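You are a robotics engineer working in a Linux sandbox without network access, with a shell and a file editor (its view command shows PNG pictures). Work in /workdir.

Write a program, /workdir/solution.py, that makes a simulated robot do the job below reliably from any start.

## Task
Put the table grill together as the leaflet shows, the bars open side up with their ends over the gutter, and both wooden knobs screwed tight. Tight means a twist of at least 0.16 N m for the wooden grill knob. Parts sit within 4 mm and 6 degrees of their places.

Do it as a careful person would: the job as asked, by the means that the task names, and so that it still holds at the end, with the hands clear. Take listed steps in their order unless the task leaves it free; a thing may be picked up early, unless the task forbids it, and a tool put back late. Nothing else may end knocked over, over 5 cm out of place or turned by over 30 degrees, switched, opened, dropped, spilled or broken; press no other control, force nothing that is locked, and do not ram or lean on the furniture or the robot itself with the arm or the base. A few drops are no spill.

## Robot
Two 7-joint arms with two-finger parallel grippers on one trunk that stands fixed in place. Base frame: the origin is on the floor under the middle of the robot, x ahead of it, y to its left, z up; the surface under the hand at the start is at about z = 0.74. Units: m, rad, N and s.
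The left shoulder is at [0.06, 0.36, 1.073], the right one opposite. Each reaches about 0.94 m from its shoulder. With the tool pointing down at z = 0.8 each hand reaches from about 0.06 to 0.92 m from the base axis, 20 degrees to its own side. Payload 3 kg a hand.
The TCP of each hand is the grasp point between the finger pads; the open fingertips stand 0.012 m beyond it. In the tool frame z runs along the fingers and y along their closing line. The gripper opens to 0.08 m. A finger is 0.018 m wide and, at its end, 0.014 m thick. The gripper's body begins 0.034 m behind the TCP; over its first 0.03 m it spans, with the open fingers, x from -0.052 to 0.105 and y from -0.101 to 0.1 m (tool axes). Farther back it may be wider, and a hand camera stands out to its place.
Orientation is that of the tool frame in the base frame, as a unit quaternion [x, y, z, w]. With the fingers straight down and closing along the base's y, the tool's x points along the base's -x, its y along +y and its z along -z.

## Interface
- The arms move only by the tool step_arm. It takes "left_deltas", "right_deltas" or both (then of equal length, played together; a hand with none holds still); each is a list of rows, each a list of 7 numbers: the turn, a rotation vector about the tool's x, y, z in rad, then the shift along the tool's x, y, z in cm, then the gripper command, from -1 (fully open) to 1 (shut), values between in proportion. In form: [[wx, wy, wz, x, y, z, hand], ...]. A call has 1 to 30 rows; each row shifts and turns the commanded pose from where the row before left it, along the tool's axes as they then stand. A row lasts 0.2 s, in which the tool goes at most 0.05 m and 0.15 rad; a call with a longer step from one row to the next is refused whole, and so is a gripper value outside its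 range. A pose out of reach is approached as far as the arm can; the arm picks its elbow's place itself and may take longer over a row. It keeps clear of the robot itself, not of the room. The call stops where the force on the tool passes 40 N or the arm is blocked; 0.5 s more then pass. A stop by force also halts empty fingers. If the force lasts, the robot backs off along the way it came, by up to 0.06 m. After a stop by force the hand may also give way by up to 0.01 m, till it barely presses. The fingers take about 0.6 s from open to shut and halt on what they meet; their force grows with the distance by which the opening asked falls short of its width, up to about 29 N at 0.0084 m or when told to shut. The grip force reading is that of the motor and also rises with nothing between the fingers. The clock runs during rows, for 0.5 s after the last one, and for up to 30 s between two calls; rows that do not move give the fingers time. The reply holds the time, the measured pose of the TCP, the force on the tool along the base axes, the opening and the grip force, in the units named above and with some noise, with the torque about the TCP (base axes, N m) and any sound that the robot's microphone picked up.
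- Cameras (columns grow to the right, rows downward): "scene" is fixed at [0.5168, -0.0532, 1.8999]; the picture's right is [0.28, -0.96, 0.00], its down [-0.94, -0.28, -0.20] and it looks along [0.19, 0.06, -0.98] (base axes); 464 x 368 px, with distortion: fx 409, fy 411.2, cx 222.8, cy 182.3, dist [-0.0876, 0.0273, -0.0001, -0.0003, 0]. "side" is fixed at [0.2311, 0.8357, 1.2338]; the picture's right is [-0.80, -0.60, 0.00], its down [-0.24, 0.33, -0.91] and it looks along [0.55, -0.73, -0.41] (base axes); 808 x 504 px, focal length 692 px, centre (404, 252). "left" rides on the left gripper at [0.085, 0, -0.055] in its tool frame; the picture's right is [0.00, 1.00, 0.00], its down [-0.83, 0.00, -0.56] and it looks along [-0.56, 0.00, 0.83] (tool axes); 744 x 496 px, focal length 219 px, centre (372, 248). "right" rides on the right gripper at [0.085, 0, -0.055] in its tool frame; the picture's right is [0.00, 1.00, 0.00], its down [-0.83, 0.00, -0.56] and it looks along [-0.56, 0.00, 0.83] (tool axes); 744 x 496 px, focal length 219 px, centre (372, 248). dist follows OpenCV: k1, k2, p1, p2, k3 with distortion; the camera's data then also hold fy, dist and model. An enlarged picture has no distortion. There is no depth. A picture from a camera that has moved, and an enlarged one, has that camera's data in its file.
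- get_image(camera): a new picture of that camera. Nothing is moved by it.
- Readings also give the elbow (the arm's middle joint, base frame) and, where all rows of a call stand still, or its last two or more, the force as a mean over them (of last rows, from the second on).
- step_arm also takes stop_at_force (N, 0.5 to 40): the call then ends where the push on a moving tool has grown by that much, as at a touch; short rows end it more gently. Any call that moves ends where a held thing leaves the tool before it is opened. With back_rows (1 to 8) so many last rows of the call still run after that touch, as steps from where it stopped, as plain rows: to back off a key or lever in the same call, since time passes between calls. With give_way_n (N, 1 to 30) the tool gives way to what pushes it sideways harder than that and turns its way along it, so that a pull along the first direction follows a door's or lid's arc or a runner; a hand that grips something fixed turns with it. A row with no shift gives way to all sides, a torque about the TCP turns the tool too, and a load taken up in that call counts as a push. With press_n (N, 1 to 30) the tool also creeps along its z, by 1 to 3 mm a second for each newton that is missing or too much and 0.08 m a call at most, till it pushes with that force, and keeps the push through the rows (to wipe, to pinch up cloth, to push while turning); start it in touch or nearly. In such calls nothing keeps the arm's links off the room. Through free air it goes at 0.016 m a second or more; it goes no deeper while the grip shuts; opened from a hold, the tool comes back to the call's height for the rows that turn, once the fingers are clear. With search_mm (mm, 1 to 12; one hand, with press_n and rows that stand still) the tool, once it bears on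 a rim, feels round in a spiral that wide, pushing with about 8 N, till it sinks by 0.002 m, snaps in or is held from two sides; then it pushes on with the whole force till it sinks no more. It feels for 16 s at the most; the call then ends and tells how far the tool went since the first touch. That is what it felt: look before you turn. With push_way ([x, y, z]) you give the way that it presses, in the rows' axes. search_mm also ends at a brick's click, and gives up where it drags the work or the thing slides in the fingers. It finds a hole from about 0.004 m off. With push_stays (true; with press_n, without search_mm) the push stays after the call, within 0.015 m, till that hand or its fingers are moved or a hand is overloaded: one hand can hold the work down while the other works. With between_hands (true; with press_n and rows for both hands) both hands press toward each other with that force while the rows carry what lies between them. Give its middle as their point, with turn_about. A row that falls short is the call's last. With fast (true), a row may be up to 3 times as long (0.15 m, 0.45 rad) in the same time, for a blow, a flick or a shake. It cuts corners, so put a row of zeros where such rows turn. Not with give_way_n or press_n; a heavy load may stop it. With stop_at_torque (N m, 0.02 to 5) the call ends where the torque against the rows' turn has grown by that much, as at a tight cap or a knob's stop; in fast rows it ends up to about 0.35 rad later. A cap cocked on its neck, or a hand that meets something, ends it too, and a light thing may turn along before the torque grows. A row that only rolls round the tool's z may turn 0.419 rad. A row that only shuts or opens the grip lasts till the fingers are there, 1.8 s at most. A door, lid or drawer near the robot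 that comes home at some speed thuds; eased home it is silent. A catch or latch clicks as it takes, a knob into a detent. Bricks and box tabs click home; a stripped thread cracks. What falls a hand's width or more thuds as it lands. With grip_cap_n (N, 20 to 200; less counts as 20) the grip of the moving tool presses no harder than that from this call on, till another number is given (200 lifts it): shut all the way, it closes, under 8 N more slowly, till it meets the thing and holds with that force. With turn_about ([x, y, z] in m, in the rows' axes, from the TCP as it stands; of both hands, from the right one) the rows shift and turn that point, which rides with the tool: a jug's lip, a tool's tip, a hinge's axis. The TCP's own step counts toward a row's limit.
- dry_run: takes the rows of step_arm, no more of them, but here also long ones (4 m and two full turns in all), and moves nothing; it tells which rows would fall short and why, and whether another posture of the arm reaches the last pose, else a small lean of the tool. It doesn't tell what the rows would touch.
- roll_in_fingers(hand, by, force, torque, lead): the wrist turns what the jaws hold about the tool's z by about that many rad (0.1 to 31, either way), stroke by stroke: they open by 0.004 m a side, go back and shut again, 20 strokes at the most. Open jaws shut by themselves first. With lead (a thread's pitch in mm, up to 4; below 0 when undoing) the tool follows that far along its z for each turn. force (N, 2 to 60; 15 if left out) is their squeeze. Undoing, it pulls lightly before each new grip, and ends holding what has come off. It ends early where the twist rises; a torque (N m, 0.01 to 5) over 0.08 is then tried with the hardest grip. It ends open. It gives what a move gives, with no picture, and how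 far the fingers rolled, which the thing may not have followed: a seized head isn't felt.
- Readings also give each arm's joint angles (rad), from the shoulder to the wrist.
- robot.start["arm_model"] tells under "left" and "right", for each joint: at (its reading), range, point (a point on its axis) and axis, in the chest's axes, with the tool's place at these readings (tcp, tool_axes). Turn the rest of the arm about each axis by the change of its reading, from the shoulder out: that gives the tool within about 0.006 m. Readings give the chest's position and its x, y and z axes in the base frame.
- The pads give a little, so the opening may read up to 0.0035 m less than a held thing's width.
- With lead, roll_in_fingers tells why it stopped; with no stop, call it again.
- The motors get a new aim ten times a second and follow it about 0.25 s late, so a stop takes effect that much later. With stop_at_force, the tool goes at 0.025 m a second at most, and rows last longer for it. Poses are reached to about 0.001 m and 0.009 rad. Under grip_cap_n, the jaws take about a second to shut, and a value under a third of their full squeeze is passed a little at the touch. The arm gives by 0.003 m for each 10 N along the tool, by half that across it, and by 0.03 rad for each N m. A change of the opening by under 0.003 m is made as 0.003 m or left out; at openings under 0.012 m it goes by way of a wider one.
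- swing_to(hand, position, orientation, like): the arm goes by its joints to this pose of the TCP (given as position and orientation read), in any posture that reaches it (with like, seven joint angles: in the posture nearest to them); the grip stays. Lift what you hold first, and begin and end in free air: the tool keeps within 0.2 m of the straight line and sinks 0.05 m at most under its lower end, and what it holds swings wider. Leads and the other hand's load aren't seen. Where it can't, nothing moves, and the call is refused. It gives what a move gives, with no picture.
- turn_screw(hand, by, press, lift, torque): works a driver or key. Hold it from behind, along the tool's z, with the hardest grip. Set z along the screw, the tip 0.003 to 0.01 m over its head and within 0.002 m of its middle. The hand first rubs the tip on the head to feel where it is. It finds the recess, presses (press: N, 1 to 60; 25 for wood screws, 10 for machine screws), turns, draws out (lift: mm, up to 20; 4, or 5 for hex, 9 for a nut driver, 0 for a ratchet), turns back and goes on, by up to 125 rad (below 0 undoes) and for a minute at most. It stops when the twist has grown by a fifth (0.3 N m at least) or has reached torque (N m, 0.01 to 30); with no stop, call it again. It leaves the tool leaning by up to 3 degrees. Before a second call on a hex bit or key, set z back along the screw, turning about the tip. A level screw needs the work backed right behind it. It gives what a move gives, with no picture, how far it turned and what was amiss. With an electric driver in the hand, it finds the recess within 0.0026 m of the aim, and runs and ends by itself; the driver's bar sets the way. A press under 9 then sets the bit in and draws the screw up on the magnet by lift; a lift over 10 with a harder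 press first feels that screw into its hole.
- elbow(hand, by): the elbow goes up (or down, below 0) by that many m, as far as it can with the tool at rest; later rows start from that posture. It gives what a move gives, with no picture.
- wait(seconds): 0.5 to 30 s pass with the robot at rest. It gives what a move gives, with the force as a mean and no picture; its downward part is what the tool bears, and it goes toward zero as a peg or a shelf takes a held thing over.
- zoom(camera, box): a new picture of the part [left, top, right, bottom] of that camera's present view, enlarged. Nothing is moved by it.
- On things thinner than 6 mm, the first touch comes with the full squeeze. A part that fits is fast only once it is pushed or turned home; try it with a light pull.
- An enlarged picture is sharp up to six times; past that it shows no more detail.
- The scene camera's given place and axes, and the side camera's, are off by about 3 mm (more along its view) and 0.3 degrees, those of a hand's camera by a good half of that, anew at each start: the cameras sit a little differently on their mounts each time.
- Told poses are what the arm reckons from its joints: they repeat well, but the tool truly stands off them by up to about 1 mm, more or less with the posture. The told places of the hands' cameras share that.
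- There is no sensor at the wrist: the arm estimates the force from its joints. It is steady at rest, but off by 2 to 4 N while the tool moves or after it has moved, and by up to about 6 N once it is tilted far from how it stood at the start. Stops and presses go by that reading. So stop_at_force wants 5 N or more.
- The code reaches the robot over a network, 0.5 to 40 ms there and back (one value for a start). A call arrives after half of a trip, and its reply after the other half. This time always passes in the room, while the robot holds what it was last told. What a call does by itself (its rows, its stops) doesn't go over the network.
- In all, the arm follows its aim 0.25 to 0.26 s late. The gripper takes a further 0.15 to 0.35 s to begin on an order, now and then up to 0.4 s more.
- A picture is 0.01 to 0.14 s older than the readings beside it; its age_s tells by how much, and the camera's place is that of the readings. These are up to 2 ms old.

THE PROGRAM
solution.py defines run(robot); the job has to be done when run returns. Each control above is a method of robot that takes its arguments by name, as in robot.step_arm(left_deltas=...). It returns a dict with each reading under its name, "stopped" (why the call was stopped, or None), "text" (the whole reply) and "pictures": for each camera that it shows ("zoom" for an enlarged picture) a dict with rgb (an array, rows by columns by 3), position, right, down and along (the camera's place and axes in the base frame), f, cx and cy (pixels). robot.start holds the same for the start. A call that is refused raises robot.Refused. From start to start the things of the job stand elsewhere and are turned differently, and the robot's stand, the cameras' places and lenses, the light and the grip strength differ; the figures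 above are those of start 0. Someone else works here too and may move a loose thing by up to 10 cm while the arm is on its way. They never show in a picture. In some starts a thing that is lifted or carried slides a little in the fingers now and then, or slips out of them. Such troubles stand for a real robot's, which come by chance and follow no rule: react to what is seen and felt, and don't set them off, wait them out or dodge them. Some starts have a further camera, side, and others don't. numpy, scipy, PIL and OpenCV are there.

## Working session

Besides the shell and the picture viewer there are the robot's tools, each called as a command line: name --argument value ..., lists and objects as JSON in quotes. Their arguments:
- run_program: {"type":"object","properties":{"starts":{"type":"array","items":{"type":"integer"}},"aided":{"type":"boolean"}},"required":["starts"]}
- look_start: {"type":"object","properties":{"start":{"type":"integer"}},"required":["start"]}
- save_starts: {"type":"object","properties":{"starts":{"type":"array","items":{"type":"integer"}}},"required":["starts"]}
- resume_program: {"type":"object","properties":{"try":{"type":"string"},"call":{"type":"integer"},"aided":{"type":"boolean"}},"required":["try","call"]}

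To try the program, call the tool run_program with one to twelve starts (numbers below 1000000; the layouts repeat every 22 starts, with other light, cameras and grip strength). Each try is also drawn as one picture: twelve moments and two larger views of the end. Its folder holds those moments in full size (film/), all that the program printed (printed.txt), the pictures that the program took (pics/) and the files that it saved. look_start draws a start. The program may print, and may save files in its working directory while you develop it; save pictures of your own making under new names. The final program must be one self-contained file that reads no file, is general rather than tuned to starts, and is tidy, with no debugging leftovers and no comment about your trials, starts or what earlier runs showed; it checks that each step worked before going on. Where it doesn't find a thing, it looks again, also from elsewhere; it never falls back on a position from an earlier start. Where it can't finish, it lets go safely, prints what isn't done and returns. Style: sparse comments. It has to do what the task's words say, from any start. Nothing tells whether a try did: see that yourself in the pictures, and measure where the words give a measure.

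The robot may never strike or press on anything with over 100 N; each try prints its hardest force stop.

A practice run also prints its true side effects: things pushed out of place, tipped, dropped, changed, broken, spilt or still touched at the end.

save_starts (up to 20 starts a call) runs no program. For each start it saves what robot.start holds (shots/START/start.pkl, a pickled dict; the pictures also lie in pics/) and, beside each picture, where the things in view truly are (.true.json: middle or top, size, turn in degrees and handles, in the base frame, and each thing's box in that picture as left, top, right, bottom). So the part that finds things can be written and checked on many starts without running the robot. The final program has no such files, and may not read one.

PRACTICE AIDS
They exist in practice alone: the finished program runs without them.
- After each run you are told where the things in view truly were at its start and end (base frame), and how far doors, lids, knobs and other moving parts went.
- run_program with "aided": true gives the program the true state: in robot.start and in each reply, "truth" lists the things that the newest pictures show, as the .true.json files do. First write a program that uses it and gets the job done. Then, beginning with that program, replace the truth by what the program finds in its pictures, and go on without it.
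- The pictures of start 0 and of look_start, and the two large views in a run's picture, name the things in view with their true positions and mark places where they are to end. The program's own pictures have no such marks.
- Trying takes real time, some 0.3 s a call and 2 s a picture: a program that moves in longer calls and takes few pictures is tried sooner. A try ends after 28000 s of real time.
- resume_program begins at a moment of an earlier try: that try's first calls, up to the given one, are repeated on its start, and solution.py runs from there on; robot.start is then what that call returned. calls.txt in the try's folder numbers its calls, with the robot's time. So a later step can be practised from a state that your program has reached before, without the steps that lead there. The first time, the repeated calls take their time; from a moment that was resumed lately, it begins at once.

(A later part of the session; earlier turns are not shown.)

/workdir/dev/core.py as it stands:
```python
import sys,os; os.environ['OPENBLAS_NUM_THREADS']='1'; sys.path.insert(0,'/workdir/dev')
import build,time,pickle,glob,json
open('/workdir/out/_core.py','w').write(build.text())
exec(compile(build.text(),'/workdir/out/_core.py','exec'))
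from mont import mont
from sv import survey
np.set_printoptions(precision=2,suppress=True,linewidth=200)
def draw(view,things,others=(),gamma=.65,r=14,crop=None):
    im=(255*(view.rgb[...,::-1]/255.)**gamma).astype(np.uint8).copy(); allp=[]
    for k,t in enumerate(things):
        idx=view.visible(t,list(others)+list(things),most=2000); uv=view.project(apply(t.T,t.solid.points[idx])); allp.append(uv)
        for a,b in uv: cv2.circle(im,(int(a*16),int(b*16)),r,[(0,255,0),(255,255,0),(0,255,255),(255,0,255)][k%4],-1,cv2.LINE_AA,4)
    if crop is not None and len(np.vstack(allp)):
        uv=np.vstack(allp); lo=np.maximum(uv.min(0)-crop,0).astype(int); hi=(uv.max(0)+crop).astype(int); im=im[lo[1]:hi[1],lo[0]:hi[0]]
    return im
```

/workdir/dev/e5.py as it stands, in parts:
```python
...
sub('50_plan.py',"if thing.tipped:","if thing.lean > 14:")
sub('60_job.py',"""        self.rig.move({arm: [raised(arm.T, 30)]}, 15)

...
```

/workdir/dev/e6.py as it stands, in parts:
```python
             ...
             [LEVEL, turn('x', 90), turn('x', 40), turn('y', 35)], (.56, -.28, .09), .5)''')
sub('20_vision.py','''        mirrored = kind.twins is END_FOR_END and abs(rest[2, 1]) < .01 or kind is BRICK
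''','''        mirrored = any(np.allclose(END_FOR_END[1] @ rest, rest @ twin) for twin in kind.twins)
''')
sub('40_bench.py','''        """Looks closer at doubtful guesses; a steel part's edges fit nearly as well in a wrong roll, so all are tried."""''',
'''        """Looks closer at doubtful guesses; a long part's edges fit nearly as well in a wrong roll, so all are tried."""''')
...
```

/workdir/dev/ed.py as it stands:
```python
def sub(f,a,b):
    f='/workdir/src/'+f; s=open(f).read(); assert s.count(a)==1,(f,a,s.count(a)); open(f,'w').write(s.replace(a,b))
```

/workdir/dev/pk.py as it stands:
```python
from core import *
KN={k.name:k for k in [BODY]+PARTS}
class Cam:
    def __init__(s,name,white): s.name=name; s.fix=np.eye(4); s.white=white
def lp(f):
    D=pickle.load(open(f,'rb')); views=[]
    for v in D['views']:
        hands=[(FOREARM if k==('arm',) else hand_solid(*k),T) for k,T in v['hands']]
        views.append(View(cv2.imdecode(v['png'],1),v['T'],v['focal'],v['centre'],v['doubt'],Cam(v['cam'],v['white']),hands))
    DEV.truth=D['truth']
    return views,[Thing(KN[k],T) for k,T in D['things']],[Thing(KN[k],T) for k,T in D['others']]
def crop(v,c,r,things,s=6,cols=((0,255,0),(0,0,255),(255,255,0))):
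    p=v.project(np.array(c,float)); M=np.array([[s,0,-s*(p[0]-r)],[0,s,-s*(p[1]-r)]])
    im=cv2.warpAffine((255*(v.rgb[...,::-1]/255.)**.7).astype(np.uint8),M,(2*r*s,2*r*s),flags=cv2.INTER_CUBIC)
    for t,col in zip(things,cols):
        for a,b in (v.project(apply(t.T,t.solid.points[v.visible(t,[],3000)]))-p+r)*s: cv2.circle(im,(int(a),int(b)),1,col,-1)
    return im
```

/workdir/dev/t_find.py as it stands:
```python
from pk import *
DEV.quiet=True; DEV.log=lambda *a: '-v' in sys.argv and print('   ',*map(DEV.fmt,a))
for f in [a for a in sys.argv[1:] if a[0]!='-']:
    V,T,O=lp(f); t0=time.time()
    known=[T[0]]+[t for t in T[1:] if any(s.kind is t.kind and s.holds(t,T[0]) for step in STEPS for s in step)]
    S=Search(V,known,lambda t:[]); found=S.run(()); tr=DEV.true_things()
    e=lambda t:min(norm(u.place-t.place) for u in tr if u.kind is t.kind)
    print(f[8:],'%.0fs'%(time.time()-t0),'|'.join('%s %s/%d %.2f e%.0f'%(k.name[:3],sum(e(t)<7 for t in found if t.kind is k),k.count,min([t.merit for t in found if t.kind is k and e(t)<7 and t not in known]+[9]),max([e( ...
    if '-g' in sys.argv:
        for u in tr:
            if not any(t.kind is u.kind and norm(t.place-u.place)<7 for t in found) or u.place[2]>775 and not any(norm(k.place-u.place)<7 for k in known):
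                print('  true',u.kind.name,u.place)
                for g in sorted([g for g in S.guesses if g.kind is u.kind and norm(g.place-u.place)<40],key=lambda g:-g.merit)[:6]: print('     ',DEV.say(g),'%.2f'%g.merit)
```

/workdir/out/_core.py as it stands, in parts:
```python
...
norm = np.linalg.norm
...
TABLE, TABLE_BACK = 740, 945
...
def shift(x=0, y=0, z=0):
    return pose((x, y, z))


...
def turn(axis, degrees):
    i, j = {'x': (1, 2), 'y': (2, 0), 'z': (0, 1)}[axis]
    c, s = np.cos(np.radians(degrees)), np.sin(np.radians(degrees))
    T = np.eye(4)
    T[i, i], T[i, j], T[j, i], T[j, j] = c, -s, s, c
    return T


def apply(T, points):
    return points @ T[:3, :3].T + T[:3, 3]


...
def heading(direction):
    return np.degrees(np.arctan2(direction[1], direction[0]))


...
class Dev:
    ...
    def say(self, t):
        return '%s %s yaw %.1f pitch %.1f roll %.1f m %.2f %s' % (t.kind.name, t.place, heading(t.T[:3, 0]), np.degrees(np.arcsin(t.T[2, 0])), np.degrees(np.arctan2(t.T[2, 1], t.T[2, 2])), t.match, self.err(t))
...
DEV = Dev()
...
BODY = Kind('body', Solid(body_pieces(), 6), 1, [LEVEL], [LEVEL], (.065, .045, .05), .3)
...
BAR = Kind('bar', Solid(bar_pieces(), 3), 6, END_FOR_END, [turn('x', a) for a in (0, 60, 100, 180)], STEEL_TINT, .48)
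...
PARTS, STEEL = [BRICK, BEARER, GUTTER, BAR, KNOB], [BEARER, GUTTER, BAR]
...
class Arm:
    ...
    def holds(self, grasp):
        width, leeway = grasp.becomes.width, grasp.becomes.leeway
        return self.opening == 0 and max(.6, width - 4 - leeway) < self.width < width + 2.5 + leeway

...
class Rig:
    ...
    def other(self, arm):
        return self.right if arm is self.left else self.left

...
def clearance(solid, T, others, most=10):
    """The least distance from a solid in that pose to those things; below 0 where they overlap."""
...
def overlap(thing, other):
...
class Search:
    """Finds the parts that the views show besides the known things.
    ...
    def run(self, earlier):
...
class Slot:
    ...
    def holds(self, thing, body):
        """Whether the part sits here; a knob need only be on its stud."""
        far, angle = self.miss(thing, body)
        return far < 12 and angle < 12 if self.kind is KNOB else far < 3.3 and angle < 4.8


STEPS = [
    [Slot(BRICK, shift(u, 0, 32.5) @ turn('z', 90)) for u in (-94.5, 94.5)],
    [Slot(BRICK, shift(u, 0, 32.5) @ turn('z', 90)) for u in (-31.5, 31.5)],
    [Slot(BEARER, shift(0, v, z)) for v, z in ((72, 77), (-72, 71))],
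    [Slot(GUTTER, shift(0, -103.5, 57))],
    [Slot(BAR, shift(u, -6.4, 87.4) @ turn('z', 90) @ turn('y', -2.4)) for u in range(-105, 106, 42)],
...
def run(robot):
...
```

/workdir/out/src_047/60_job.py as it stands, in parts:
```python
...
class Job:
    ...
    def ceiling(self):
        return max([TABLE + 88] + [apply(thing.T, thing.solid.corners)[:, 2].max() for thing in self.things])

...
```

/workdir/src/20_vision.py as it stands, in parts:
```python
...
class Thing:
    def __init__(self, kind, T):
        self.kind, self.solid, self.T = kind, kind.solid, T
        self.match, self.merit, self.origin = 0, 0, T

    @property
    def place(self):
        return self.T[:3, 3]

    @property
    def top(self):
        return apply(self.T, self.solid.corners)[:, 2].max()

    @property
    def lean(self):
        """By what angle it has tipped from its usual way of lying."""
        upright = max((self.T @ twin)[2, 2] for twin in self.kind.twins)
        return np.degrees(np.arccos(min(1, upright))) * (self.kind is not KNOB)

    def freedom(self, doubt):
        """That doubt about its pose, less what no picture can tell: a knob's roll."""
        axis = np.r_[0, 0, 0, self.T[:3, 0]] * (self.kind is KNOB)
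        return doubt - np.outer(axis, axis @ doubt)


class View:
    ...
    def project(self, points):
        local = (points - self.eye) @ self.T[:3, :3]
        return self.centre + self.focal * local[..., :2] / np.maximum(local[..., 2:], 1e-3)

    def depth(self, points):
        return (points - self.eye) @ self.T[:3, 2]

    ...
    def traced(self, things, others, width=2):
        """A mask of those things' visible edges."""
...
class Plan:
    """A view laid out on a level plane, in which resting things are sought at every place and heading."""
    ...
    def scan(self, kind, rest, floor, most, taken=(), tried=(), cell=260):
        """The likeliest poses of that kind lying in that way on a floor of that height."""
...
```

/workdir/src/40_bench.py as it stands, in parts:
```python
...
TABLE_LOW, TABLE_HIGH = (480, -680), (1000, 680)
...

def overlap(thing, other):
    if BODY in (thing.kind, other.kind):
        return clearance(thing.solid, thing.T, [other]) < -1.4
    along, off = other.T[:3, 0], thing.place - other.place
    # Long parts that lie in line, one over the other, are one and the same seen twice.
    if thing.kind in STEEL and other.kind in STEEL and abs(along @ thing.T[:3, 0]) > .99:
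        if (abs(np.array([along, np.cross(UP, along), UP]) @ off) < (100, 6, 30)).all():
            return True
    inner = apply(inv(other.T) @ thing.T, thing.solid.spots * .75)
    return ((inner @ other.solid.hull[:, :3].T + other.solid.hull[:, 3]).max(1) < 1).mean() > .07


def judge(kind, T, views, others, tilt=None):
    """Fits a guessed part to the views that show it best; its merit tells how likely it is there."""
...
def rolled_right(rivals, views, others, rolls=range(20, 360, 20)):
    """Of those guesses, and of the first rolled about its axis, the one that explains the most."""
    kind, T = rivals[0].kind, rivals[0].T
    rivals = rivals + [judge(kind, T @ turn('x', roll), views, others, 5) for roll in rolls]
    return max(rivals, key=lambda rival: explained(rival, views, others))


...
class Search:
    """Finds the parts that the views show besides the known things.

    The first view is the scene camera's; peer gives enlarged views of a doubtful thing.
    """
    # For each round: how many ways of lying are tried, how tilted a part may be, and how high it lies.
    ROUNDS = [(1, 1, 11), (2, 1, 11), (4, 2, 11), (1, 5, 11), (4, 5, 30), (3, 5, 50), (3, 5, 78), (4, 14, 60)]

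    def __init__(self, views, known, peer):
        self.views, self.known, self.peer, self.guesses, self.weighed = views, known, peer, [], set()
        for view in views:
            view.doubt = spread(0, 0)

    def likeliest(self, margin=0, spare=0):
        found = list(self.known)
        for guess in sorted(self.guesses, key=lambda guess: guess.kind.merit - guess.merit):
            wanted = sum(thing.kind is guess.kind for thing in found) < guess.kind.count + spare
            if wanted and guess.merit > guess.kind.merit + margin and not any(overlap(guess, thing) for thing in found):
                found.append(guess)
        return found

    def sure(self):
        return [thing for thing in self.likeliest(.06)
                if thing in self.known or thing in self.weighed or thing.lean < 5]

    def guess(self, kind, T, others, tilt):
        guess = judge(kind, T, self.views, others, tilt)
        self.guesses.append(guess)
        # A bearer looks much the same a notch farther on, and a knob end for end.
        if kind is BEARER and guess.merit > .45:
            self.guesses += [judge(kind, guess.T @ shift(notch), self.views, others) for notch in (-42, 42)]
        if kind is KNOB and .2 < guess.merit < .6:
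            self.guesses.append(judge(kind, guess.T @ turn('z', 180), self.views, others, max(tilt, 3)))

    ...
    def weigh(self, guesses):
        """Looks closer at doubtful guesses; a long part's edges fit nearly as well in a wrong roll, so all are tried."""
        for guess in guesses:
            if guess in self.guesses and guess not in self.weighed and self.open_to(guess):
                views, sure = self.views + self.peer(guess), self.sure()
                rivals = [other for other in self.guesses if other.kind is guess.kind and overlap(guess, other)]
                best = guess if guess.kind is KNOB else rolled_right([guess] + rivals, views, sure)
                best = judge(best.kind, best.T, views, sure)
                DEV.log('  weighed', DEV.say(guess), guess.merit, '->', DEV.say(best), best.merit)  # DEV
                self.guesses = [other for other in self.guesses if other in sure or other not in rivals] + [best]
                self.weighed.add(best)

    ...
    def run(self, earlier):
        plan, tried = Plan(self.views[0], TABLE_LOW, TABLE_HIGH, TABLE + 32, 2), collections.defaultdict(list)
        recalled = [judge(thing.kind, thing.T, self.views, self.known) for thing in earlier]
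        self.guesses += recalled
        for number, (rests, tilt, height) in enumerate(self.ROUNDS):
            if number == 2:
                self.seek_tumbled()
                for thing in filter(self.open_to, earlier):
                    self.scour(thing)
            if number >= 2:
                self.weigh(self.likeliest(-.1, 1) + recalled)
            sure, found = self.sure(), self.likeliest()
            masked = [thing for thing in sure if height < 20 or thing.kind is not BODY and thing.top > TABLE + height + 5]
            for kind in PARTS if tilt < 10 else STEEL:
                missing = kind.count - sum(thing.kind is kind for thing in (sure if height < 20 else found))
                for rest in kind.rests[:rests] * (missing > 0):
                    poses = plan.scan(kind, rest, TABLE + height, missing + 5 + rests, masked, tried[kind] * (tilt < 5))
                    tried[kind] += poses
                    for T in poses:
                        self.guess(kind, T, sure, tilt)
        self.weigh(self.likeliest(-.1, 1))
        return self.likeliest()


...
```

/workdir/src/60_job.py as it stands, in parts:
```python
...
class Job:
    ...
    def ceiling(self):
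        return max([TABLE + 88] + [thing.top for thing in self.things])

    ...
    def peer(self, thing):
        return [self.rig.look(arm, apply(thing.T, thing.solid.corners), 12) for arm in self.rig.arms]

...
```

```bash
cd /workdir/dev; python3 - <<'E'
from ed import sub
sub('40_bench.py','''        self.views, self.known, self.peer, self.guesses, self.weighed = views, known, peer, [], set()
''','''        self.views, self.known, self.peer, self.guesses, self.weighed = views, known, peer, [], set()
        self.charted = [view.traced(known, known, 4) for view in views]
''')
sub('40_bench.py','''    def guess(self, kind, T, others, tilt):
        guess = judge(kind, T, self.views, others, tilt)
''','''    def judge(self, kind, T, others, tilt=None, closer=()):
        """The grill is full of straight edges, so a long part there has to show some of its own."""
        guess = judge(kind, T, [*self.views, *closer], others, tilt)
        if kind in STEEL and guess.merit > .3 and norm(guess.place - self.known[0].place) < 260:
            edges = [view.edges[0] * view.traced([guess], others) for view in self.views]
            own = sum(found[charted == 0].sum() for found, charted in zip(edges, self.charted))
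            guess.merit -= max(0, .42 - own / (sum(map(np.sum, edges)) + 1))
        return guess

    def guess(self, kind, T, others, tilt):
        guess = self.judge(kind, T, others, tilt)
''')
sub('40_bench.py','''[judge(kind, guess.T @ shift(notch), self.views, others) for notch in (-42, 42)]''','''[self.judge(kind, guess.T @ shift(notch), others) for notch in (-42, 42)]''')
sub('40_bench.py','''judge(kind, guess.T @ turn('z', 180), self.views, others, max(tilt, 3))''','''self.judge(kind, guess.T @ turn('z', 180), others, max(tilt, 3))''')
sub('40_bench.py','''                views, sure = self.views + self.peer(guess), self.sure()
''','''                closer, sure = self.peer(guess), self.sure()
''')
sub('40_bench.py','''rolled_right([guess] + rivals, views, sure)
                best = judge(best.kind, best.T, views, sure)
''','''rolled_right([guess] + rivals, self.views + closer, sure)
                best = self.judge(best.kind, best.T, sure, closer=closer)
''')
sub('40_bench.py','''        plan, tried = Plan(self.views[0], TABLE_LOW, TABLE_HIGH, TABLE + 32, 2), collections.defaultdict(list)
        recalled = [judge(thing.kind, thing.T, self.views, self.known) for thing in earlier]
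''','''        plan = Plan(self.views[0], TABLE_LOW, TABLE_HIGH, TABLE + 32, 2, known=self.known)
        tried = collections.defaultdict(list)
        recalled = [self.judge(thing.kind, thing.T, self.known) for thing in earlier]
''')
sub('40_bench.py','''            masked = [thing for thing in sure if height < 20 or thing.kind is not BODY and thing.top > TABLE + height + 5]
''','''            masked = [thing for thing in sure if height < 20 or thing not in self.known]
''')
sub('40_bench.py','''(4, 5, 30), (3, 5, 50), (3, 5, 78), (4, 14, 60)]''','''(4, 5, 30), (3, 5, 50), (4, 5, 78), (4, 14, 60)]''')
sub('20_vision.py','''    @property
    def top(self):
        return apply(self.T, self.solid.corners)[:, 2].max()

''','')
sub('60_job.py','''[thing.top for thing in self.things]''','''[apply(thing.T, thing.solid.corners)[:, 2].max() for thing in self.things]''')
E
python3 t_find.py ../runs/048_start174/d052_survey.pkl ../runs/035_start132/d{422,509}_survey.pkl ../runs/035_start136/d280_survey.pkl -g > ../out/n1.txt 2>&1 & python3 t_find.py ../runs/035_start132/d{614,770,1272}_survey.pkl ../runs/034_start124/d386_survey.pkl -g > ../out/n2.txt 2>&1; wait; cat ../out/n1.txt ../out/n2.txt
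```

```text
048_start174/d052_survey.pkl 77s bri 4/4 9.00 e2|bea 2/2 9.00 e1|gut 1/1 9.00 e1|bar 6/6 0.56 e2|kno 2/2 0.64 e1 ['bar [667.02 -59.82 821.01] yaw 170.3 pitch -19.5 roll -62.0 m 0.51 err[0.02 0.18 1.01] 38']
  true bar [667. -60. 820.]
      bar [667.02 -59.82 821.01] yaw 170.3 pitch -19.5 roll -62.0 m 0.51 err[0.02 0.18 1.01] 38 0.66
      bar [667.1  -59.8  805.46] yaw 172.3 pitch -7.2 roll -15.6 m 0.19 err[  0.1    0.2  -14.54] 32 0.34
035_start132/d422_survey.pkl 41s bri 4/4 9.00 e3|bea 2/2 9.00 e1|gut 1/1 9.00 e1|bar 6/6 0.57 e2|kno 2/2 0.64 e1 ['bar [673.01  87.24 817.55] yaw 52.3 pitch 14.8 roll -16.6 m 0.51 err[ 1.01  0.24 -0.45] 16']
  true bar [672.  87. 818.]
      bar [673.01  87.24 817.55] yaw 52.3 pitch 14.8 roll -16.6 m 0.51 err[ 1.01  0.24 -0.45] 16 0.66
035_start132/d509_survey.pkl 99s bri 4/4 9.00 e3|bea 2/2 9.00 e1|gut 1/1 9.00 e2|bar 5/6 0.58 e1|kno 2/2 0.61 e1 []
  true bar [668.  81. 817.]
035_start136/d280_survey.pkl 29s bri 4/4 9.00 e4|bea 2/2 9.00 e2|gut 1/1 9.00 e2|bar 6/6 0.52 e7|kno 2/2 0.59 e2 ['bar [779.84  94.06 745.99] yaw 1.3 pitch 0.3 roll 38.4 m 0.37 err[ 1.84 -0.94 -1.01] 0']
035_start132/d614_survey.pkl 100s bri 4/4 9.00 e3|bea 2/2 9.00 e1|gut 1/1 9.00 e1|bar 5/6 0.65 e1|kno 2/2 0.58 e1 []
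  true bar [636.  89. 832.]
      bar [636.25  88.8  832.45] yaw 174.9 pitch -5.4 roll -0.4 m 0.50 err[ 0.25 -0.2   0.45] 5 0.65
      bar [635.    52.31 827.28] yaw -0.1 pitch 2.3 roll -1.7 m 0.52 err[-0.   -0.69 -0.72] 2 0.25
      bar [634.98  52.25 827.24] yaw -0.2 pitch 2.4 roll -1.7 m 0.48 err[-0.02 -0.75 -0.76] 2 0.22
  true bar [656.  83. 816.]
      bar [636.25  88.8  832.45] yaw 174.9 pitch -5.4 roll -0.4 m 0.50 err[ 0.25 -0.2   0.45] 5 0.65
      bar [635.    52.31 827.28] yaw -0.1 pitch 2.3 roll -1.7 m 0.52 err[-0.   -0.69 -0.72] 2 0.25
      bar [635.17  53.63 812.03] yaw 0.1 pitch 2.6 roll 87.5 m 0.41 err[  0.17   0.63 -15.97] 3 0.25
      bar [634.98  52.25 827.24] yaw -0.2 pitch 2.4 roll -1.7 m 0.48 err[-0.02 -0.75 -0.76] 2 0.22
035_start132/d770_survey.pkl 105s bri 4/4 9.00 e3|bea 2/2 9.00 e1|gut 1/1 9.00 e1|bar 4/6 9.00 e2|kno 2/2 0.61 e2 []
  true bar [ 742. -155.  780.]
      bar [ 734.6  -152.11  786.21] yaw -1.9 pitch -19.7 roll 120.2 m 0.37 err[-7.4   2.89  6.21] 25 0.52
      bar [ 742.56 -157.16  775.18] yaw 178.1 pitch 19.5 roll 21.6 m 0.28 err[ 0.56 -2.16 -4.82] 24 0.43
      bar [ 738.68 -156.1   781.02] yaw 178.0 pitch 19.6 roll 38.9 m 0.27 err[-3.32 -1.1   1.02] 25 0.42
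      bar [ 734.17 -154.33  798.77] yaw 178.2 pitch 19.3 roll 156.2 m 0.27 err[-7.83  0.67 18.77] 24 0.42
      bar [ 742.97 -154.17  779.6 ] yaw -0.8 pitch -11.2 roll 102.1 m 0.22 err[ 0.97  0.83 -0.4 ] 18 0.37
      bar [ 743.45 -157.25  774.99] yaw -1.8 pitch -19.7 roll -21.3 m 0.20 err[ 1.45 -2.25 -5.01] 24 0.35
  true bar [654.  83. 816.]
      bar [635.17  52.09 827.87] yaw -180.0 pitch -2.3 roll 1.7 m 0.52 err[ 0.17 -0.91 -0.13] 2 0.25
      bar [635.15  52.11 827.88] yaw 0.0 pitch 2.3 roll -1.8 m 0.51 err[ 0.15 -0.89 -0.12] 2 0.25
      bar [635.14  52.12 827.93] yaw 0.0 pitch 2.4 roll -2.0 m 0.51 err[ 0.14 -0.88 -0.07] 2 0.25
      bar [635.19  52.11 827.94] yaw -179.9 pitch -2.4 roll 2.0 m 0.51 err[ 0.19 -0.89 -0.06] 2 0.24
      bar [628.59  57.07 807.49] yaw 0.5 pitch -0.9 roll 80.1 m 0.30 err[ -6.41   4.07 -20.51] 1 0.18
      bar [635.65  48.87 814.84] yaw -0.2 pitch 2.2 roll 87.7 m 0.32 err[  0.65  -4.13 -13.16] 2 0.13
035_start132/d1272_survey.pkl 97s bri 4/4 9.00 e3|bea 2/2 9.00 e1|gut 1/1 9.00 e1|bar 5/6 9.00 e341|kno 2/2 0.60 e1 ['bar [969.66 130.6  741.39] yaw 101.9 pitch -0.1 roll -116.7 m 0.35 err[333.66  49.6  -50.61] 54']
  true bar [636.  81. 792.]
      bar [626.9   95.23 784.45] yaw -0.1 pitch 0.3 roll 85.8 m 0.37 err[-9.1  14.23 -7.55] 48 0.34
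      bar [627.49  95.55 782.56] yaw 1.0 pitch 5.1 roll 98.3 m 0.33 err[-8.51 14.55 -9.44] 47 0.33
      bar [625.38  96.49 793.3 ] yaw 179.8 pitch 3.4 roll 53.1 m 0.23 err[-10.62  15.49   1.3 ] 48 0.30
      bar [624.2  100.96 800.72] yaw 0.4 pitch 2.4 roll 104.3 m 0.35 err[-11.8   19.96   8.72] 48 0.29
      bar [626.02  99.49 780.3 ] yaw -179.7 pitch -0.8 roll -8.4 m 0.22 err[ -9.98  18.49 -11.7 ] 48 0.28
      bar [628.88  80.5  804.71] yaw -179.9 pitch -2.6 roll -160.6 m 0.39 err[-7.12 -0.5  12.71] 48 0.26
034_start124/d386_survey.pkl 92s bri 4/4 9.00 e3|bea 2/2 9.00 e1|gut 1/1 9.00 e1|bar 5/6 0.57 e2|kno 2/2 0.62 e2 []
  true bar [692. -64. 829.]
```

```bash
cd /workdir/dev; cat > v_s.py <<'E'
from pk import *
rows=[]
for a in sys.argv[1:]:
    f,c=a.split(':'); c=np.array(eval(c),float)
    V,T,O=lp('../runs/'+f); ims=[]
    for v in [V[0]]+sorted(V[1:],key=lambda v:norm(v.project(c)-v.size/2))[:2]:
        r=min(int(150*v.focal/v.depth(c)),300)
        ims.append(cv2.resize(crop(v,c,r,[],s=2),(500,500)))
    rows.append(np.hstack(ims))
cv2.imwrite('../out/a.jpg',np.vstack(rows))
E
python3 v_s.py 035_start132/d770_survey.pkl:742,-155,780 034_start124/d386_survey.pkl:692,-64,829 035_start132/d509_survey.pkl:668,81,817
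```

```text
(no output)
```

View /workdir/out/a.jpg

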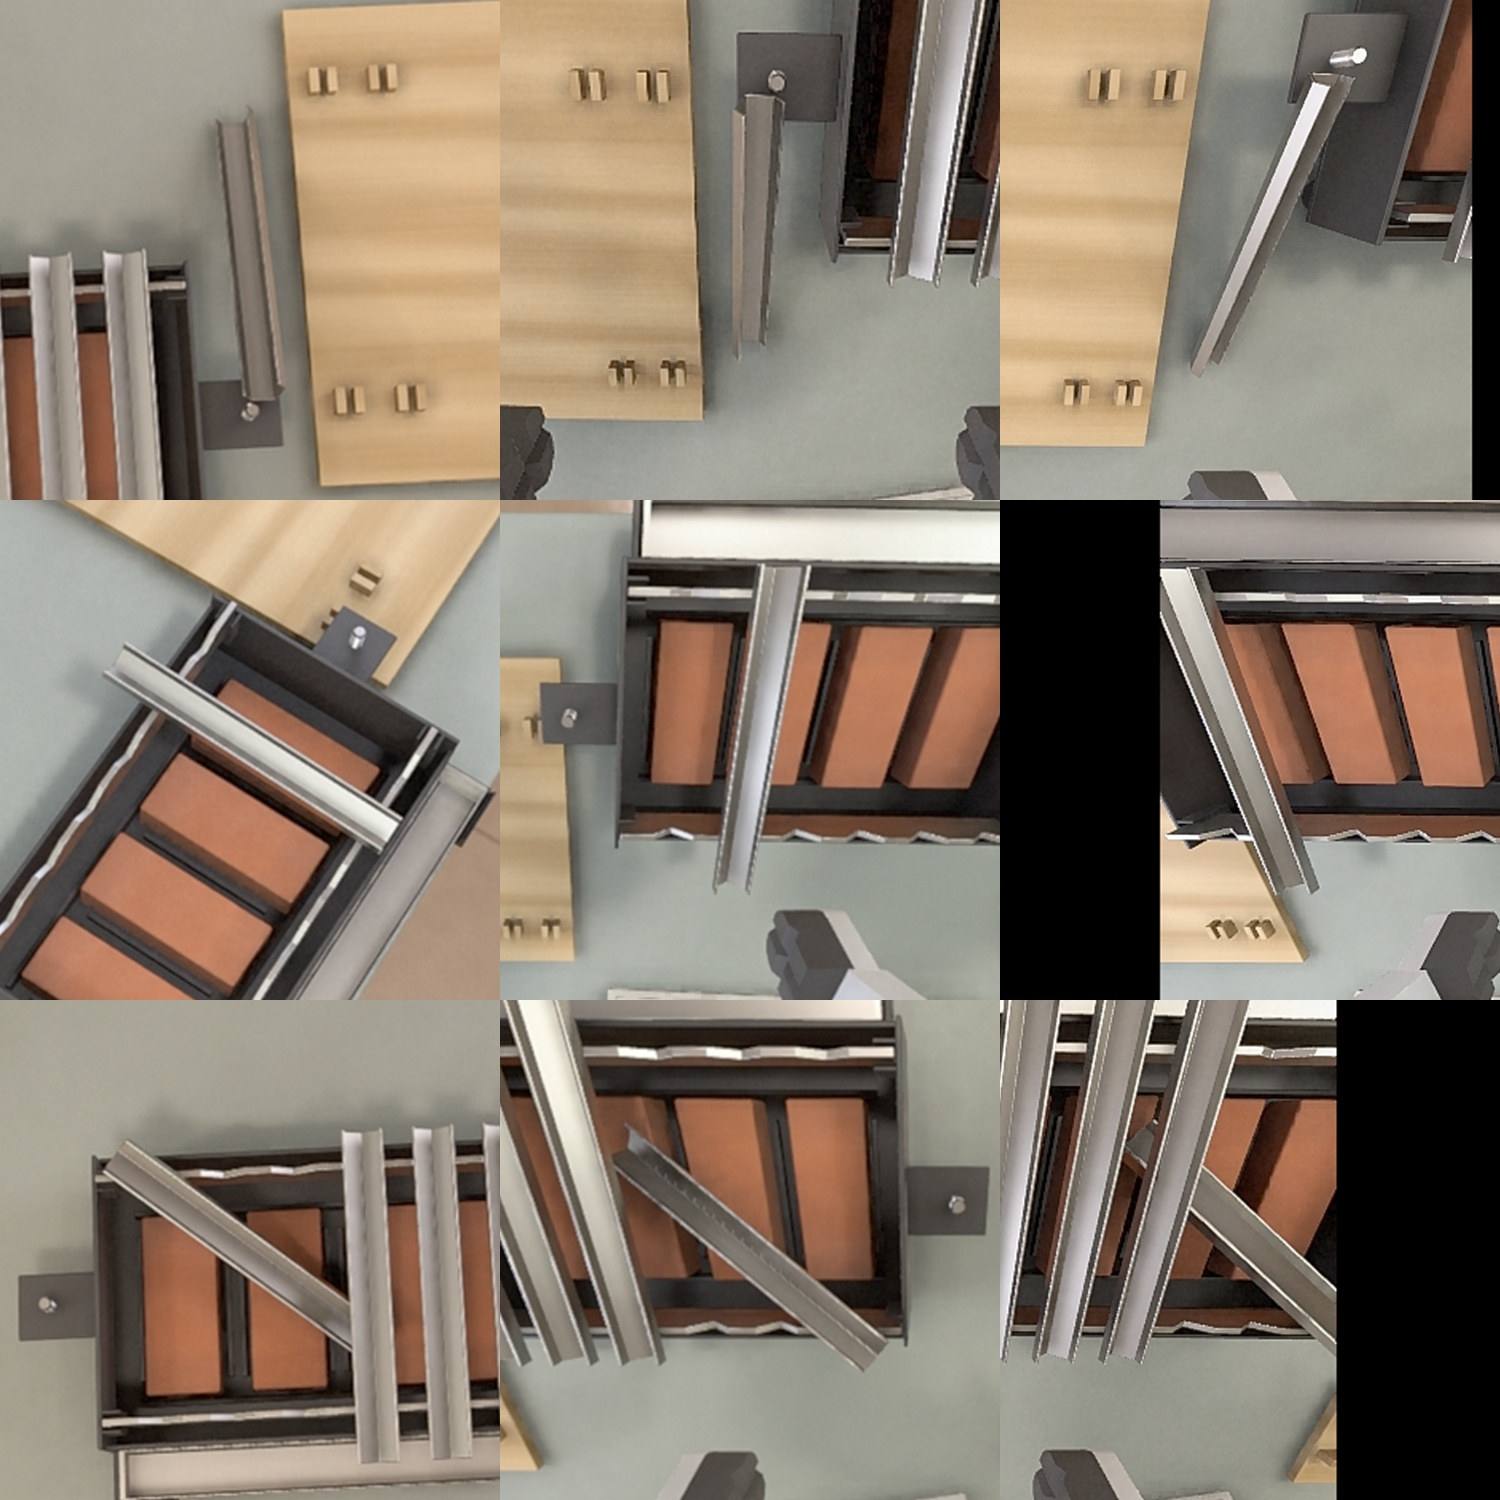

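```bash
cd /workdir/dev; cat > t_tr.py <<'E'
from pk import *
DEV.quiet=True; DEV.log=lambda *a: print('   ',*map(DEV.fmt,a))
f,c=sys.argv[1].split(':'); c=np.array(eval(c),float)
V,T,O=lp('../runs/'+f); t0=time.time()
known=[T[0]]+[t for t in T[1:] if any(s.kind is t.kind and s.holds(t,T[0]) for step in STEPS for s in step)]
S=Search(V,known,lambda t:[]); J=S.judge
def judge2(kind,P,others,tilt=None,closer=()):
    g=J(kind,P,others,tilt,closer)
    if kind is BAR and (norm(P[:2,3]-c[:2])<45 or norm(g.place-c)<30): print('%.0fs'%(time.time()-t0),tilt,P[:3,3].round(),'%.0f'%heading(P[:3,0]),'->',DEV.say(g),'%.2f'%g.merit,'clr %.1f'%clearance(g.solid,g.T,known[:1]),any(overlap(g,k) for k in known))
    return g
S.judge=judge2
found=S.run(())
print([DEV.say(t) for t in found if t not in known and t.kind is BAR],time.time()-t0)
E
python3 t_tr.py 034_start124/d386_survey.pkl:692,-64,829 > ../out/n1.txt 2>&1 & python3 t_tr.py 035_start132/d509_survey.pkl:668,81,817 > ../out/n2.txt 2>&1; wait; cat ../out/n1.txt; echo; cat ../out/n2.txt
```

```text
      weighed bar [ 774.07 -504.73  826.62] yaw 0.2 pitch 0.2 roll -172.9 m 0.32 err[  82.07 -440.73   -2.38] 1 0.45 -> bar [ 774.49 -511.94  820.1 ] yaw 0.3 pitch 0.3 roll 77.9 m 0.25 err[  82.49 -447.94   -8.9 ] 1 0.28
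      weighed bar [ 774.07 -504.74  826.6 ] yaw 0.2 pitch 0.2 roll -172.9 m 0.32 err[  82.07 -440.74   -2.4 ] 1 0.45 -> bar [ 774.47 -511.68  820.05] yaw 0.3 pitch 0.3 roll 79.3 m 0.25 err[  82.47 -447.68   -8.95] 1 0.28
      weighed bar [ 690.9  -626.54  826.01] yaw 90.2 pitch 0.7 roll 123.0 m 0.29 err[  -1.1  -562.54   -2.99] 89 0.44 -> bar [ 694.62 -612.89  824.69] yaw 90.6 pitch 3.7 roll -7.6 m 0.19 err[   2.62 -548.89   -4.31] 88 0.32
['bar [834.06 484.92 765.56] yaw 3.2 pitch 0.3 roll 0.5 m 0.47 err[ 1.06  0.92 -0.44] 0', 'bar [842.2  332.38 767.34] yaw 3.1 pitch 0.1 roll -0.3 m 0.46 err[1.2  0.38 1.34] 0', 'bar [836.18 446.89 765.72] yaw 3.1 pitch 0.3 roll -0.4 m 0.45 err[ 1.18  0.89 -0.28] 0', 'bar [840.05 370.33 766.77] yaw 3.1 pitch -0.0 roll 0.3 m 0.43 err[1.05 0.33 0.77] 0', 'bar [838.27 408.67 765.86] yaw 3.2 pitch 0.2 roll -0.1 m 0.42 err[ 1.27  0.67 -0.14] 0'] 93.47888684272766

      weighed bar [937.05 115.05 827.21] yaw 101.6 pitch -1.0 roll 54.0 m 0.26 err[269.05  34.05  10.21] 55 0.41 -> bar [936.76 116.16 825.96] yaw 102.3 pitch 0.7 roll -5.2 m 0.24 err[268.76  35.16   8.96] 55 0.39
['bar [770.03 377.43 765.28] yaw 170.0 pitch 3.4 roll -0.0 m 0.50 err[1.03 0.43 0.28] 3', 'bar [816.84 456.59 765.04] yaw 179.5 pitch -0.1 roll 1.0 m 0.43 err[ 0.84  0.59 -0.96] 1'] 98.73643159866333
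```

```bash
cd /workdir/dev; cat > t_sc.py <<'E'
from pk import *
DEV.quiet=True
for a in sys.argv[1:]:
  f,c=a.split(':'); c=np.array(eval(c),float)
  V,T,O=lp('../runs/'+f); t0=time.time()
  known=[T[0]]+[t for t in T[1:] if any(s.kind is t.kind and s.holds(t,T[0]) for step in STEPS for s in step)]
  loose=[t for t in T if t not in known and norm(t.place-c)>30]
  m=T[0].place[:2]
  for name,plan in (('all',Plan(V[0],TABLE_LOW,TABLE_HIGH,TABLE+32,2,known=known)),('near',Plan(V[0],m-(150,250),m+(150,250),TABLE+80,2,known=known)),('near0',Plan(V[0],m-(150,250),m+(150,250),TABLE+80,2))):
    out=[]; t0=time.time()
    for h in (30,55,78):
      for rest in BAR.rests:
        P=plan.scan(BAR,rest,TABLE+h,40,loose)
        d=[k for k,p in enumerate(P) if norm(p[:2,3]-c[:2])<18]
        out.append(d[0] if d else '-')
      out.append('|')
    print(f,name,*out,'%.0fs'%(time.time()-t0),flush=True)
E
python3 t_sc.py 034_start124/d386_survey.pkl:692,-64,829 035_start132/d509_survey.pkl:668,81,817 035_start132/d422_survey.pkl:672,87,818 > ../out/n1.txt 2>&1 & python3 t_sc.py 035_start132/d770_survey.pkl:742,-155,780 048_start174/d052_survey.pkl:667,-60,820  035_start132/d614_survey.pkl:636,89,832 > ../out/n2.txt 2>&1; wait; cat ../out/n1.txt; echo; cat ../out/n2.txt
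```

```text
034_start124/d386_survey.pkl all - - - - | 16 - 29 36 | 16 - - - | 10s
034_start124/d386_survey.pkl near - - - 36 | - 8 - 11 | 2 4 - - | 3s
034_start124/d386_survey.pkl near0 - 7 - - | 1 0 - 7 | 1 0 11 3 | 3s
035_start132/d509_survey.pkl all 38 - - - | - - - - | - - - - | 10s
035_start132/d509_survey.pkl near 8 6 14 7 | 13 12 25 10 | - 7 20 9 | 3s
035_start132/d509_survey.pkl near0 8 - 15 16 | 10 19 21 9 | 13 20 20 6 | 3s
035_start132/d422_survey.pkl all 19 7 5 9 | 24 5 1 3 | 23 8 5 8 | 9s
035_start132/d422_survey.pkl near 4 1 1 1 | 4 3 1 0 | 3 2 1 1 | 3s
035_start132/d422_survey.pkl near0 1 4 2 2 | 3 6 1 0 | 4 2 5 1 | 3s

035_start132/d770_survey.pkl all 11 13 6 9 | 16 13 5 - | 23 29 10 - | 10s
035_start132/d770_survey.pkl near 4 0 0 0 | - 2 0 0 | 7 0 1 0 | 3s
035_start132/d770_survey.pkl near0 35 19 - - | - 21 0 - | - 31 0 5 | 3s
048_start174/d052_survey.pkl all 2 5 4 5 | 4 5 5 5 | 7 7 6 10 | 11s
048_start174/d052_survey.pkl near - 1 5 2 | 20 1 - - | 0 1 0 15 | 3s
048_start174/d052_survey.pkl near0 0 0 0 1 | 0 0 0 0 | 0 0 0 1 | 3s
035_start132/d614_survey.pkl all 11 - 36 - | - - 10 - | 1 11 3 - | 9s
035_start132/d614_survey.pkl near 2 2 3 - | 1 9 4 9 | 1 7 0 0 | 3s
035_start132/d614_survey.pkl near0 3 1 4 0 | 2 2 4 3 | 2 2 0 1 | 3s
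```

```bash
cd /workdir/dev; python3 - <<'E'
from ed import sub
sub('40_bench.py','''def overlap(thing, other):
    if BODY in (thing.kind, other.kind):
        return clearance(thing.solid, thing.T, [other]) < -1.4
''','''def overlap(thing, other, rough=False):
    if BODY in (thing.kind, other.kind):
        return not rough and clearance(thing.solid, thing.T, [other]) < -1.4
''')
E
grep -n "overlap\|likeliest\|open_to" ../src/*.py
```

```text
../src/20_vision.py:322:        """The likeliest poses of that kind lying in that way on a floor of that height."""
../src/40_bench.py:17:    """The least distance from a solid in that pose to those things; below 0 where they overlap."""
../src/40_bench.py:70:def overlap(thing, other, rough=False):
../src/40_bench.py:152:    def likeliest(self, margin=0, spare=0):
../src/40_bench.py:156:            if wanted and guess.merit > guess.kind.merit + margin and not any(overlap(guess, thing) for thing in found):
../src/40_bench.py:161:        return [thing for thing in self.likeliest(.06)
../src/40_bench.py:182:    def open_to(self, guess):
../src/40_bench.py:186:        return wanted and not any(overlap(guess, thing) for thing in sure)
../src/40_bench.py:191:            if guess in self.guesses and guess not in self.weighed and self.open_to(guess):
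../src/40_bench.py:193:                rivals = [other for other in self.guesses if other.kind is guess.kind and overlap(guess, other)]
../src/40_bench.py:224:                for thing in filter(self.open_to, earlier):
../src/40_bench.py:227:                self.weigh(self.likeliest(-.1, 1) + recalled)
../src/40_bench.py:228:            sure, found = self.sure(), self.likeliest()
../src/40_bench.py:237:        self.weigh(self.likeliest(-.1, 1))
../src/40_bench.py:238:        return self.likeliest()
../src/60_job.py:130:        self.lost = list(filter(search.open_to, earlier))[-3:]
```

```bash
cd /workdir/dev; python3 - <<'E'
from ed import sub
sub('40_bench.py','''def overlap(thing, other, rough=False):
    if BODY in (thing.kind, other.kind):
        return not rough and clearance(thing.solid, thing.T, [other]) < -1.4
''','''def overlap(thing, other):
    if BODY in (thing.kind, other.kind):
        return clearance(thing.solid, thing.T, [other]) < -1.4
''')
sub('40_bench.py','''    def likeliest(self, margin=0, spare=0):
        found = list(self.known)
        for guess in sorted(self.guesses, key=lambda guess: guess.kind.merit - guess.merit):
            wanted = sum(thing.kind is guess.kind for thing in found) < guess.kind.count + spare
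            if wanted and guess.merit > guess.kind.merit + margin and not any(overlap(guess, thing) for thing in found):
                found.append(guess)
        return found
''','''    def likeliest(self, margin=0):
        """The best guesses that go together; a margin below 0 lets in rough ones that a closer look may mend."""
        found = list(self.known)
        for guess in sorted(self.guesses, key=lambda guess: guess.kind.merit - guess.merit):
            rough = margin < 0 and guess not in self.weighed
            wanted = sum(thing.kind is guess.kind for thing in found) < guess.kind.count + rough
            good = guess.merit > guess.kind.merit + (margin if rough else max(margin, 0))
            if wanted and good and not any(overlap(guess, thing) for thing in found[rough:]):
                found.append(guess)
        return found
''')
sub('40_bench.py','''not any(overlap(guess, thing) for thing in sure)''','''not any(overlap(guess, thing) for thing in sure[1:])''')
sub('40_bench.py','''self.likeliest(-.1, 1) + recalled''','''self.likeliest(-.1) + recalled''')
sub('40_bench.py','''self.weigh(self.likeliest(-.1, 1))''','''self.weigh(self.likeliest(-.1))''')
sub('40_bench.py','''        plan = Plan(self.views[0], TABLE_LOW, TABLE_HIGH, TABLE + 32, 2, known=self.known)
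        tried = collections.defaultdict(list)
''','''        middle, tried = self.known[0].place[:2], collections.defaultdict(list)
        table = Plan(self.views[0], TABLE_LOW, TABLE_HIGH, TABLE + 32, 2, known=self.known)
        grill = Plan(self.views[0], middle - (150, 250), middle + (150, 250), TABLE + 80, 2, known=self.known)
''')
sub('40_bench.py','''                    poses = plan.scan(kind, rest, TABLE + height, missing + 5 + rests, masked, tried[kind] * (tilt < 5))
''','''                    plan, most = (table, missing + 5 + rests) if height < 40 else (grill, 14)
                    poses = plan.scan(kind, rest, TABLE + height, most, masked, tried[kind] * (tilt < 5))
''')
sub('40_bench.py','''(4, 5, 30), (3, 5, 50), (4, 5, 78), (4, 14, 60)]''','''(4, 5, 30), (4, 5, 78), (4, 5, 50), (4, 14, 60), (4, 14, 35)]''')
E
cat > r_set.sh <<'E'
python3 t_find.py ../runs/048_start174/d052_survey.pkl ../runs/035_start132/d{422,509}_survey.pkl ../runs/035_start136/d280_survey.pkl -g > ../out/n1.txt 2>&1 & python3 t_find.py ../runs/035_start132/d{614,770,1272}_survey.pkl ../runs/034_start124/d386_survey.pkl -g > ../out/n2.txt 2>&1; wait; cat ../out/n1.txt ../out/n2.txt | cut -c1-330
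E
bash r_set.sh
```

```text
048_start174/d052_survey.pkl 100s bri 4/4 9.00 e2|bea 2/2 9.00 e1|gut 1/1 9.00 e1|bar 6/6 0.56 e2|kno 2/2 0.64 e1 ['bar [667.02 -59.82 821.01] yaw 170.3 pitch -19.5 roll -62.0 m 0.51 err[0.02 0.18 1.01] 38']
  true bar [667. -60. 820.]
      bar [667.02 -59.82 821.01] yaw 170.3 pitch -19.5 roll -62.0 m 0.51 err[0.02 0.18 1.01] 38 0.66
      bar [668.6  -60.78 787.56] yaw 173.2 pitch 0.8 roll 65.0 m 0.26 err[  1.6   -0.78 -32.44] 31 0.29
035_start132/d422_survey.pkl 74s bri 4/4 9.00 e3|bea 2/2 9.00 e1|gut 1/1 9.00 e1|bar 6/6 0.57 e2|kno 2/2 0.64 e1 ['bar [672.97  87.22 817.67] yaw 52.3 pitch 15.0 roll -16.3 m 0.50 err[ 0.97  0.22 -0.33] 16']
  true bar [672.  87. 818.]
      bar [672.97  87.22 817.67] yaw 52.3 pitch 15.0 roll -16.3 m 0.50 err[ 0.97  0.22 -0.33] 16 0.65
      bar [677.43  93.66 784.27] yaw 52.5 pitch 12.7 roll 67.1 m 0.33 err[  5.43   6.66 -33.73] 14 0.46
      bar [676.75  93.52 783.51] yaw 52.0 pitch 10.3 roll 164.4 m 0.21 err[  4.75   6.52 -34.49] 11 0.34
      bar [696.32  75.33 838.05] yaw 91.8 pitch 3.1 roll 177.7 m 0.24 err[ 24.32 -11.67  20.05] 45 -0.01
035_start132/d509_survey.pkl 99s bri 4/4 9.00 e3|bea 2/2 9.00 e1|gut 1/1 9.00 e2|bar 6/6 0.58 e1|kno 2/2 0.62 e1 ['bar [668.63  81.3  817.25] yaw 52.1 pitch 14.0 roll -18.0 m 0.50 err[0.63 0.3  0.25] 15']
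  true bar [668.  81. 817.]
      bar [668.63  81.3  817.25] yaw 52.1 pitch 14.0 roll -18.0 m 0.50 err[0.63 0.3  0.25] 15 0.65
      bar [705.81  75.99 820.73] yaw 91.6 pitch 4.2 roll -9.8 m 0.25 err[37.81 -5.01  3.73] 45 0.10
      bar [706.06  75.85 825.68] yaw 89.3 pitch -2.2 roll 104.4 m 0.26 err[38.06 -5.15  8.68] 42 0.10
035_start136/d280_survey.pkl 42s bri 4/4 9.00 e4|bea 2/2 9.00 e2|gut 1/1 9.00 e2|bar 6/6 0.52 e7|kno 2/2 0.59 e2 ['bar [779.86  94.13 746.11] yaw 1.2 pitch 0.2 roll 38.4 m 0.37 err[ 1.86 -0.87 -0.89] 0']
035_start132/d614_survey.pkl 163s bri 4/4 9.00 e3|bea 2/2 9.00 e1|gut 1/1 9.00 e1|bar 5/6 0.65 e1|kno 2/2 0.58 e1 []
  true bar [636.  89. 832.]
      bar [636.25  88.8  832.45] yaw 174.9 pitch -5.4 roll -0.4 m 0.50 err[ 0.25 -0.2   0.45] 5 0.65
      bar [634.98  52.39 827.34] yaw 179.9 pitch -2.3 roll 1.3 m 0.53 err[-0.02 -0.61 -0.66] 2 0.27
      bar [635.04  52.36 827.35] yaw -0.1 pitch 2.3 roll -1.3 m 0.51 err[ 0.04 -0.64 -0.65] 2 0.25
      bar [635.03  52.32 827.38] yaw -0.1 pitch 2.3 roll -1.2 m 0.51 err[ 0.03 -0.68 -0.62] 2 0.25
      bar [635.03  52.67 827.12] yaw -179.9 pitch -2.1 roll 1.0 m 0.49 err[ 0.03 -0.33 -0.88] 2 0.24
      bar [626.14  55.08 816.48] yaw 0.5 pitch -1.0 roll 4.6 m 0.29 err[ -8.86   2.08 -11.52] 1 0.18
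  true bar [656.  83. 816.]
      bar [636.25  88.8  832.45] yaw 174.9 pitch -5.4 roll -0.4 m 0.50 err[ 0.25 -0.2   0.45] 5 0.65
      bar [634.98  52.39 827.34] yaw 179.9 pitch -2.3 roll 1.3 m 0.53 err[-0.02 -0.61 -0.66] 2 0.27
      bar [635.04  52.36 827.35] yaw -0.1 pitch 2.3 roll -1.3 m 0.51 err[ 0.04 -0.64 -0.65] 2 0.25
      bar [635.03  52.32 827.38] yaw -0.1 pitch 2.3 roll -1.2 m 0.51 err[ 0.03 -0.68 -0.62] 2 0.25
      bar [635.03  52.67 827.12] yaw -179.9 pitch -2.1 roll 1.0 m 0.49 err[ 0.03 -0.33 -0.88] 2 0.24
      bar [635.12  49.8  817.83] yaw -0.3 pitch 2.6 roll 92.8 m 0.25 err[  0.12  -3.2  -10.17] 3 0.09
035_start132/d770_survey.pkl 170s bri 4/4 9.00 e3|bea 2/2 9.00 e1|gut 1/1 9.00 e1|bar 5/6 0.65 e2|kno 2/2 0.61 e2 ['bar [ 741.98 -156.2   779.82] yaw -2.0 pitch -19.8 roll -38.9 m 0.50 err[-0.02 -1.2  -0.18] 25']
  true bar [ 742. -155.  780.]
      bar [ 741.98 -156.2   779.82] yaw -2.0 pitch -19.8 roll -38.9 m 0.50 err[-0.02 -1.2  -0.18] 25 0.65
      bar [ 755.46 -158.46  761.57] yaw -180.0 pitch 5.7 roll 172.8 m 0.10 err[ 13.46  -3.46 -18.43] 14 0.24
      bar [ 746.61 -165.19  759.25] yaw 170.5 pitch 2.6 roll -4.5 m 0.10 err[  4.61 -10.19 -20.75] 23 0.20
      bar [ 754.21 -156.78  755.28] yaw -2.0 pitch -0.9 roll -5.6 m 0.05 err[ 12.21  -1.78 -24.72] 15 0.19
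  true bar [654.  83. 816.]
      bar [623.71  90.85 795.41] yaw 7.6 pitch -6.0 roll 94.6 m 0.22 err[-30.29   7.85 -20.59] 35 0.25
      bar [635.15  52.12 827.88] yaw 0.0 pitch 2.3 roll -1.9 m 0.51 err[ 0.15 -0.88 -0.12] 2 0.24
      bar [635.16  52.1  827.85] yaw -180.0 pitch -2.3 roll 1.9 m 0.51 err[ 0.16 -0.9  -0.15] 2 0.24
      bar [635.12  52.1  827.84] yaw 180.0 pitch -2.4 roll 1.7 m 0.50 err[ 0.12 -0.9  -0.16] 2 0.24
      bar [635.44  52.18 828.34] yaw -0.1 pitch 2.1 roll -2.6 m 0.49 err[ 0.44 -0.82  0.34] 2 0.23
      bar [633.39  55.87 833.79] yaw 0.1 pitch 2.2 roll 117.2 m 0.27 err[-1.61  2.87  5.79] 2 0.09
035_start132/d1272_survey.pkl 168s bri 4/4 9.00 e3|bea 2/2 9.00 e1|gut 1/1 9.00 e1|bar 5/6 9.00 e2|kno 2/2 0.60 e1 []
  true bar [636.  81. 792.]
      bar [641.27  89.42 783.75] yaw -173.1 pitch 48.6 roll 163.6 m 0.23 err[ 5.27  8.42 -8.25] 60 0.31
      bar [626.92  95.46 784.68] yaw 0.1 pitch 0.9 roll 83.8 m 0.41 err[-9.08 14.46 -7.32] 48 0.31
      bar [624.22 101.   801.06] yaw 0.5 pitch 2.0 roll 105.7 m 0.37 err[-11.78  20.     9.06] 48 0.28
      bar [626.9   99.06 788.88] yaw -179.6 pitch -0.8 roll -11.6 m 0.29 err[-9.1  18.06 -3.12] 48 0.27
      bar [625.29  53.26 800.83] yaw -179.9 pitch -2.7 roll -173.4 m 0.21 err[ -8.71   0.26 -27.17] 3 0.27
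      bar [623.82  84.28 800.77] yaw -179.7 pitch -1.5 roll 80.9 m 0.32 err[-12.18   3.28   8.77] 48 0.26
034_start124/d386_survey.pkl 63s bri 4/4 9.00 e3|bea 2/2 9.00 e1|gut 1/1 9.00 e1|bar 6/6 0.57 e2|kno 2/2 0.62 e2 []
  true bar [692. -64. 829.]
      bar [692.93 -63.81 829.03] yaw 179.1 pitch -2.4 roll 1.7 m 0.54 err[0.93 0.19 0.03] 2 0.68
```

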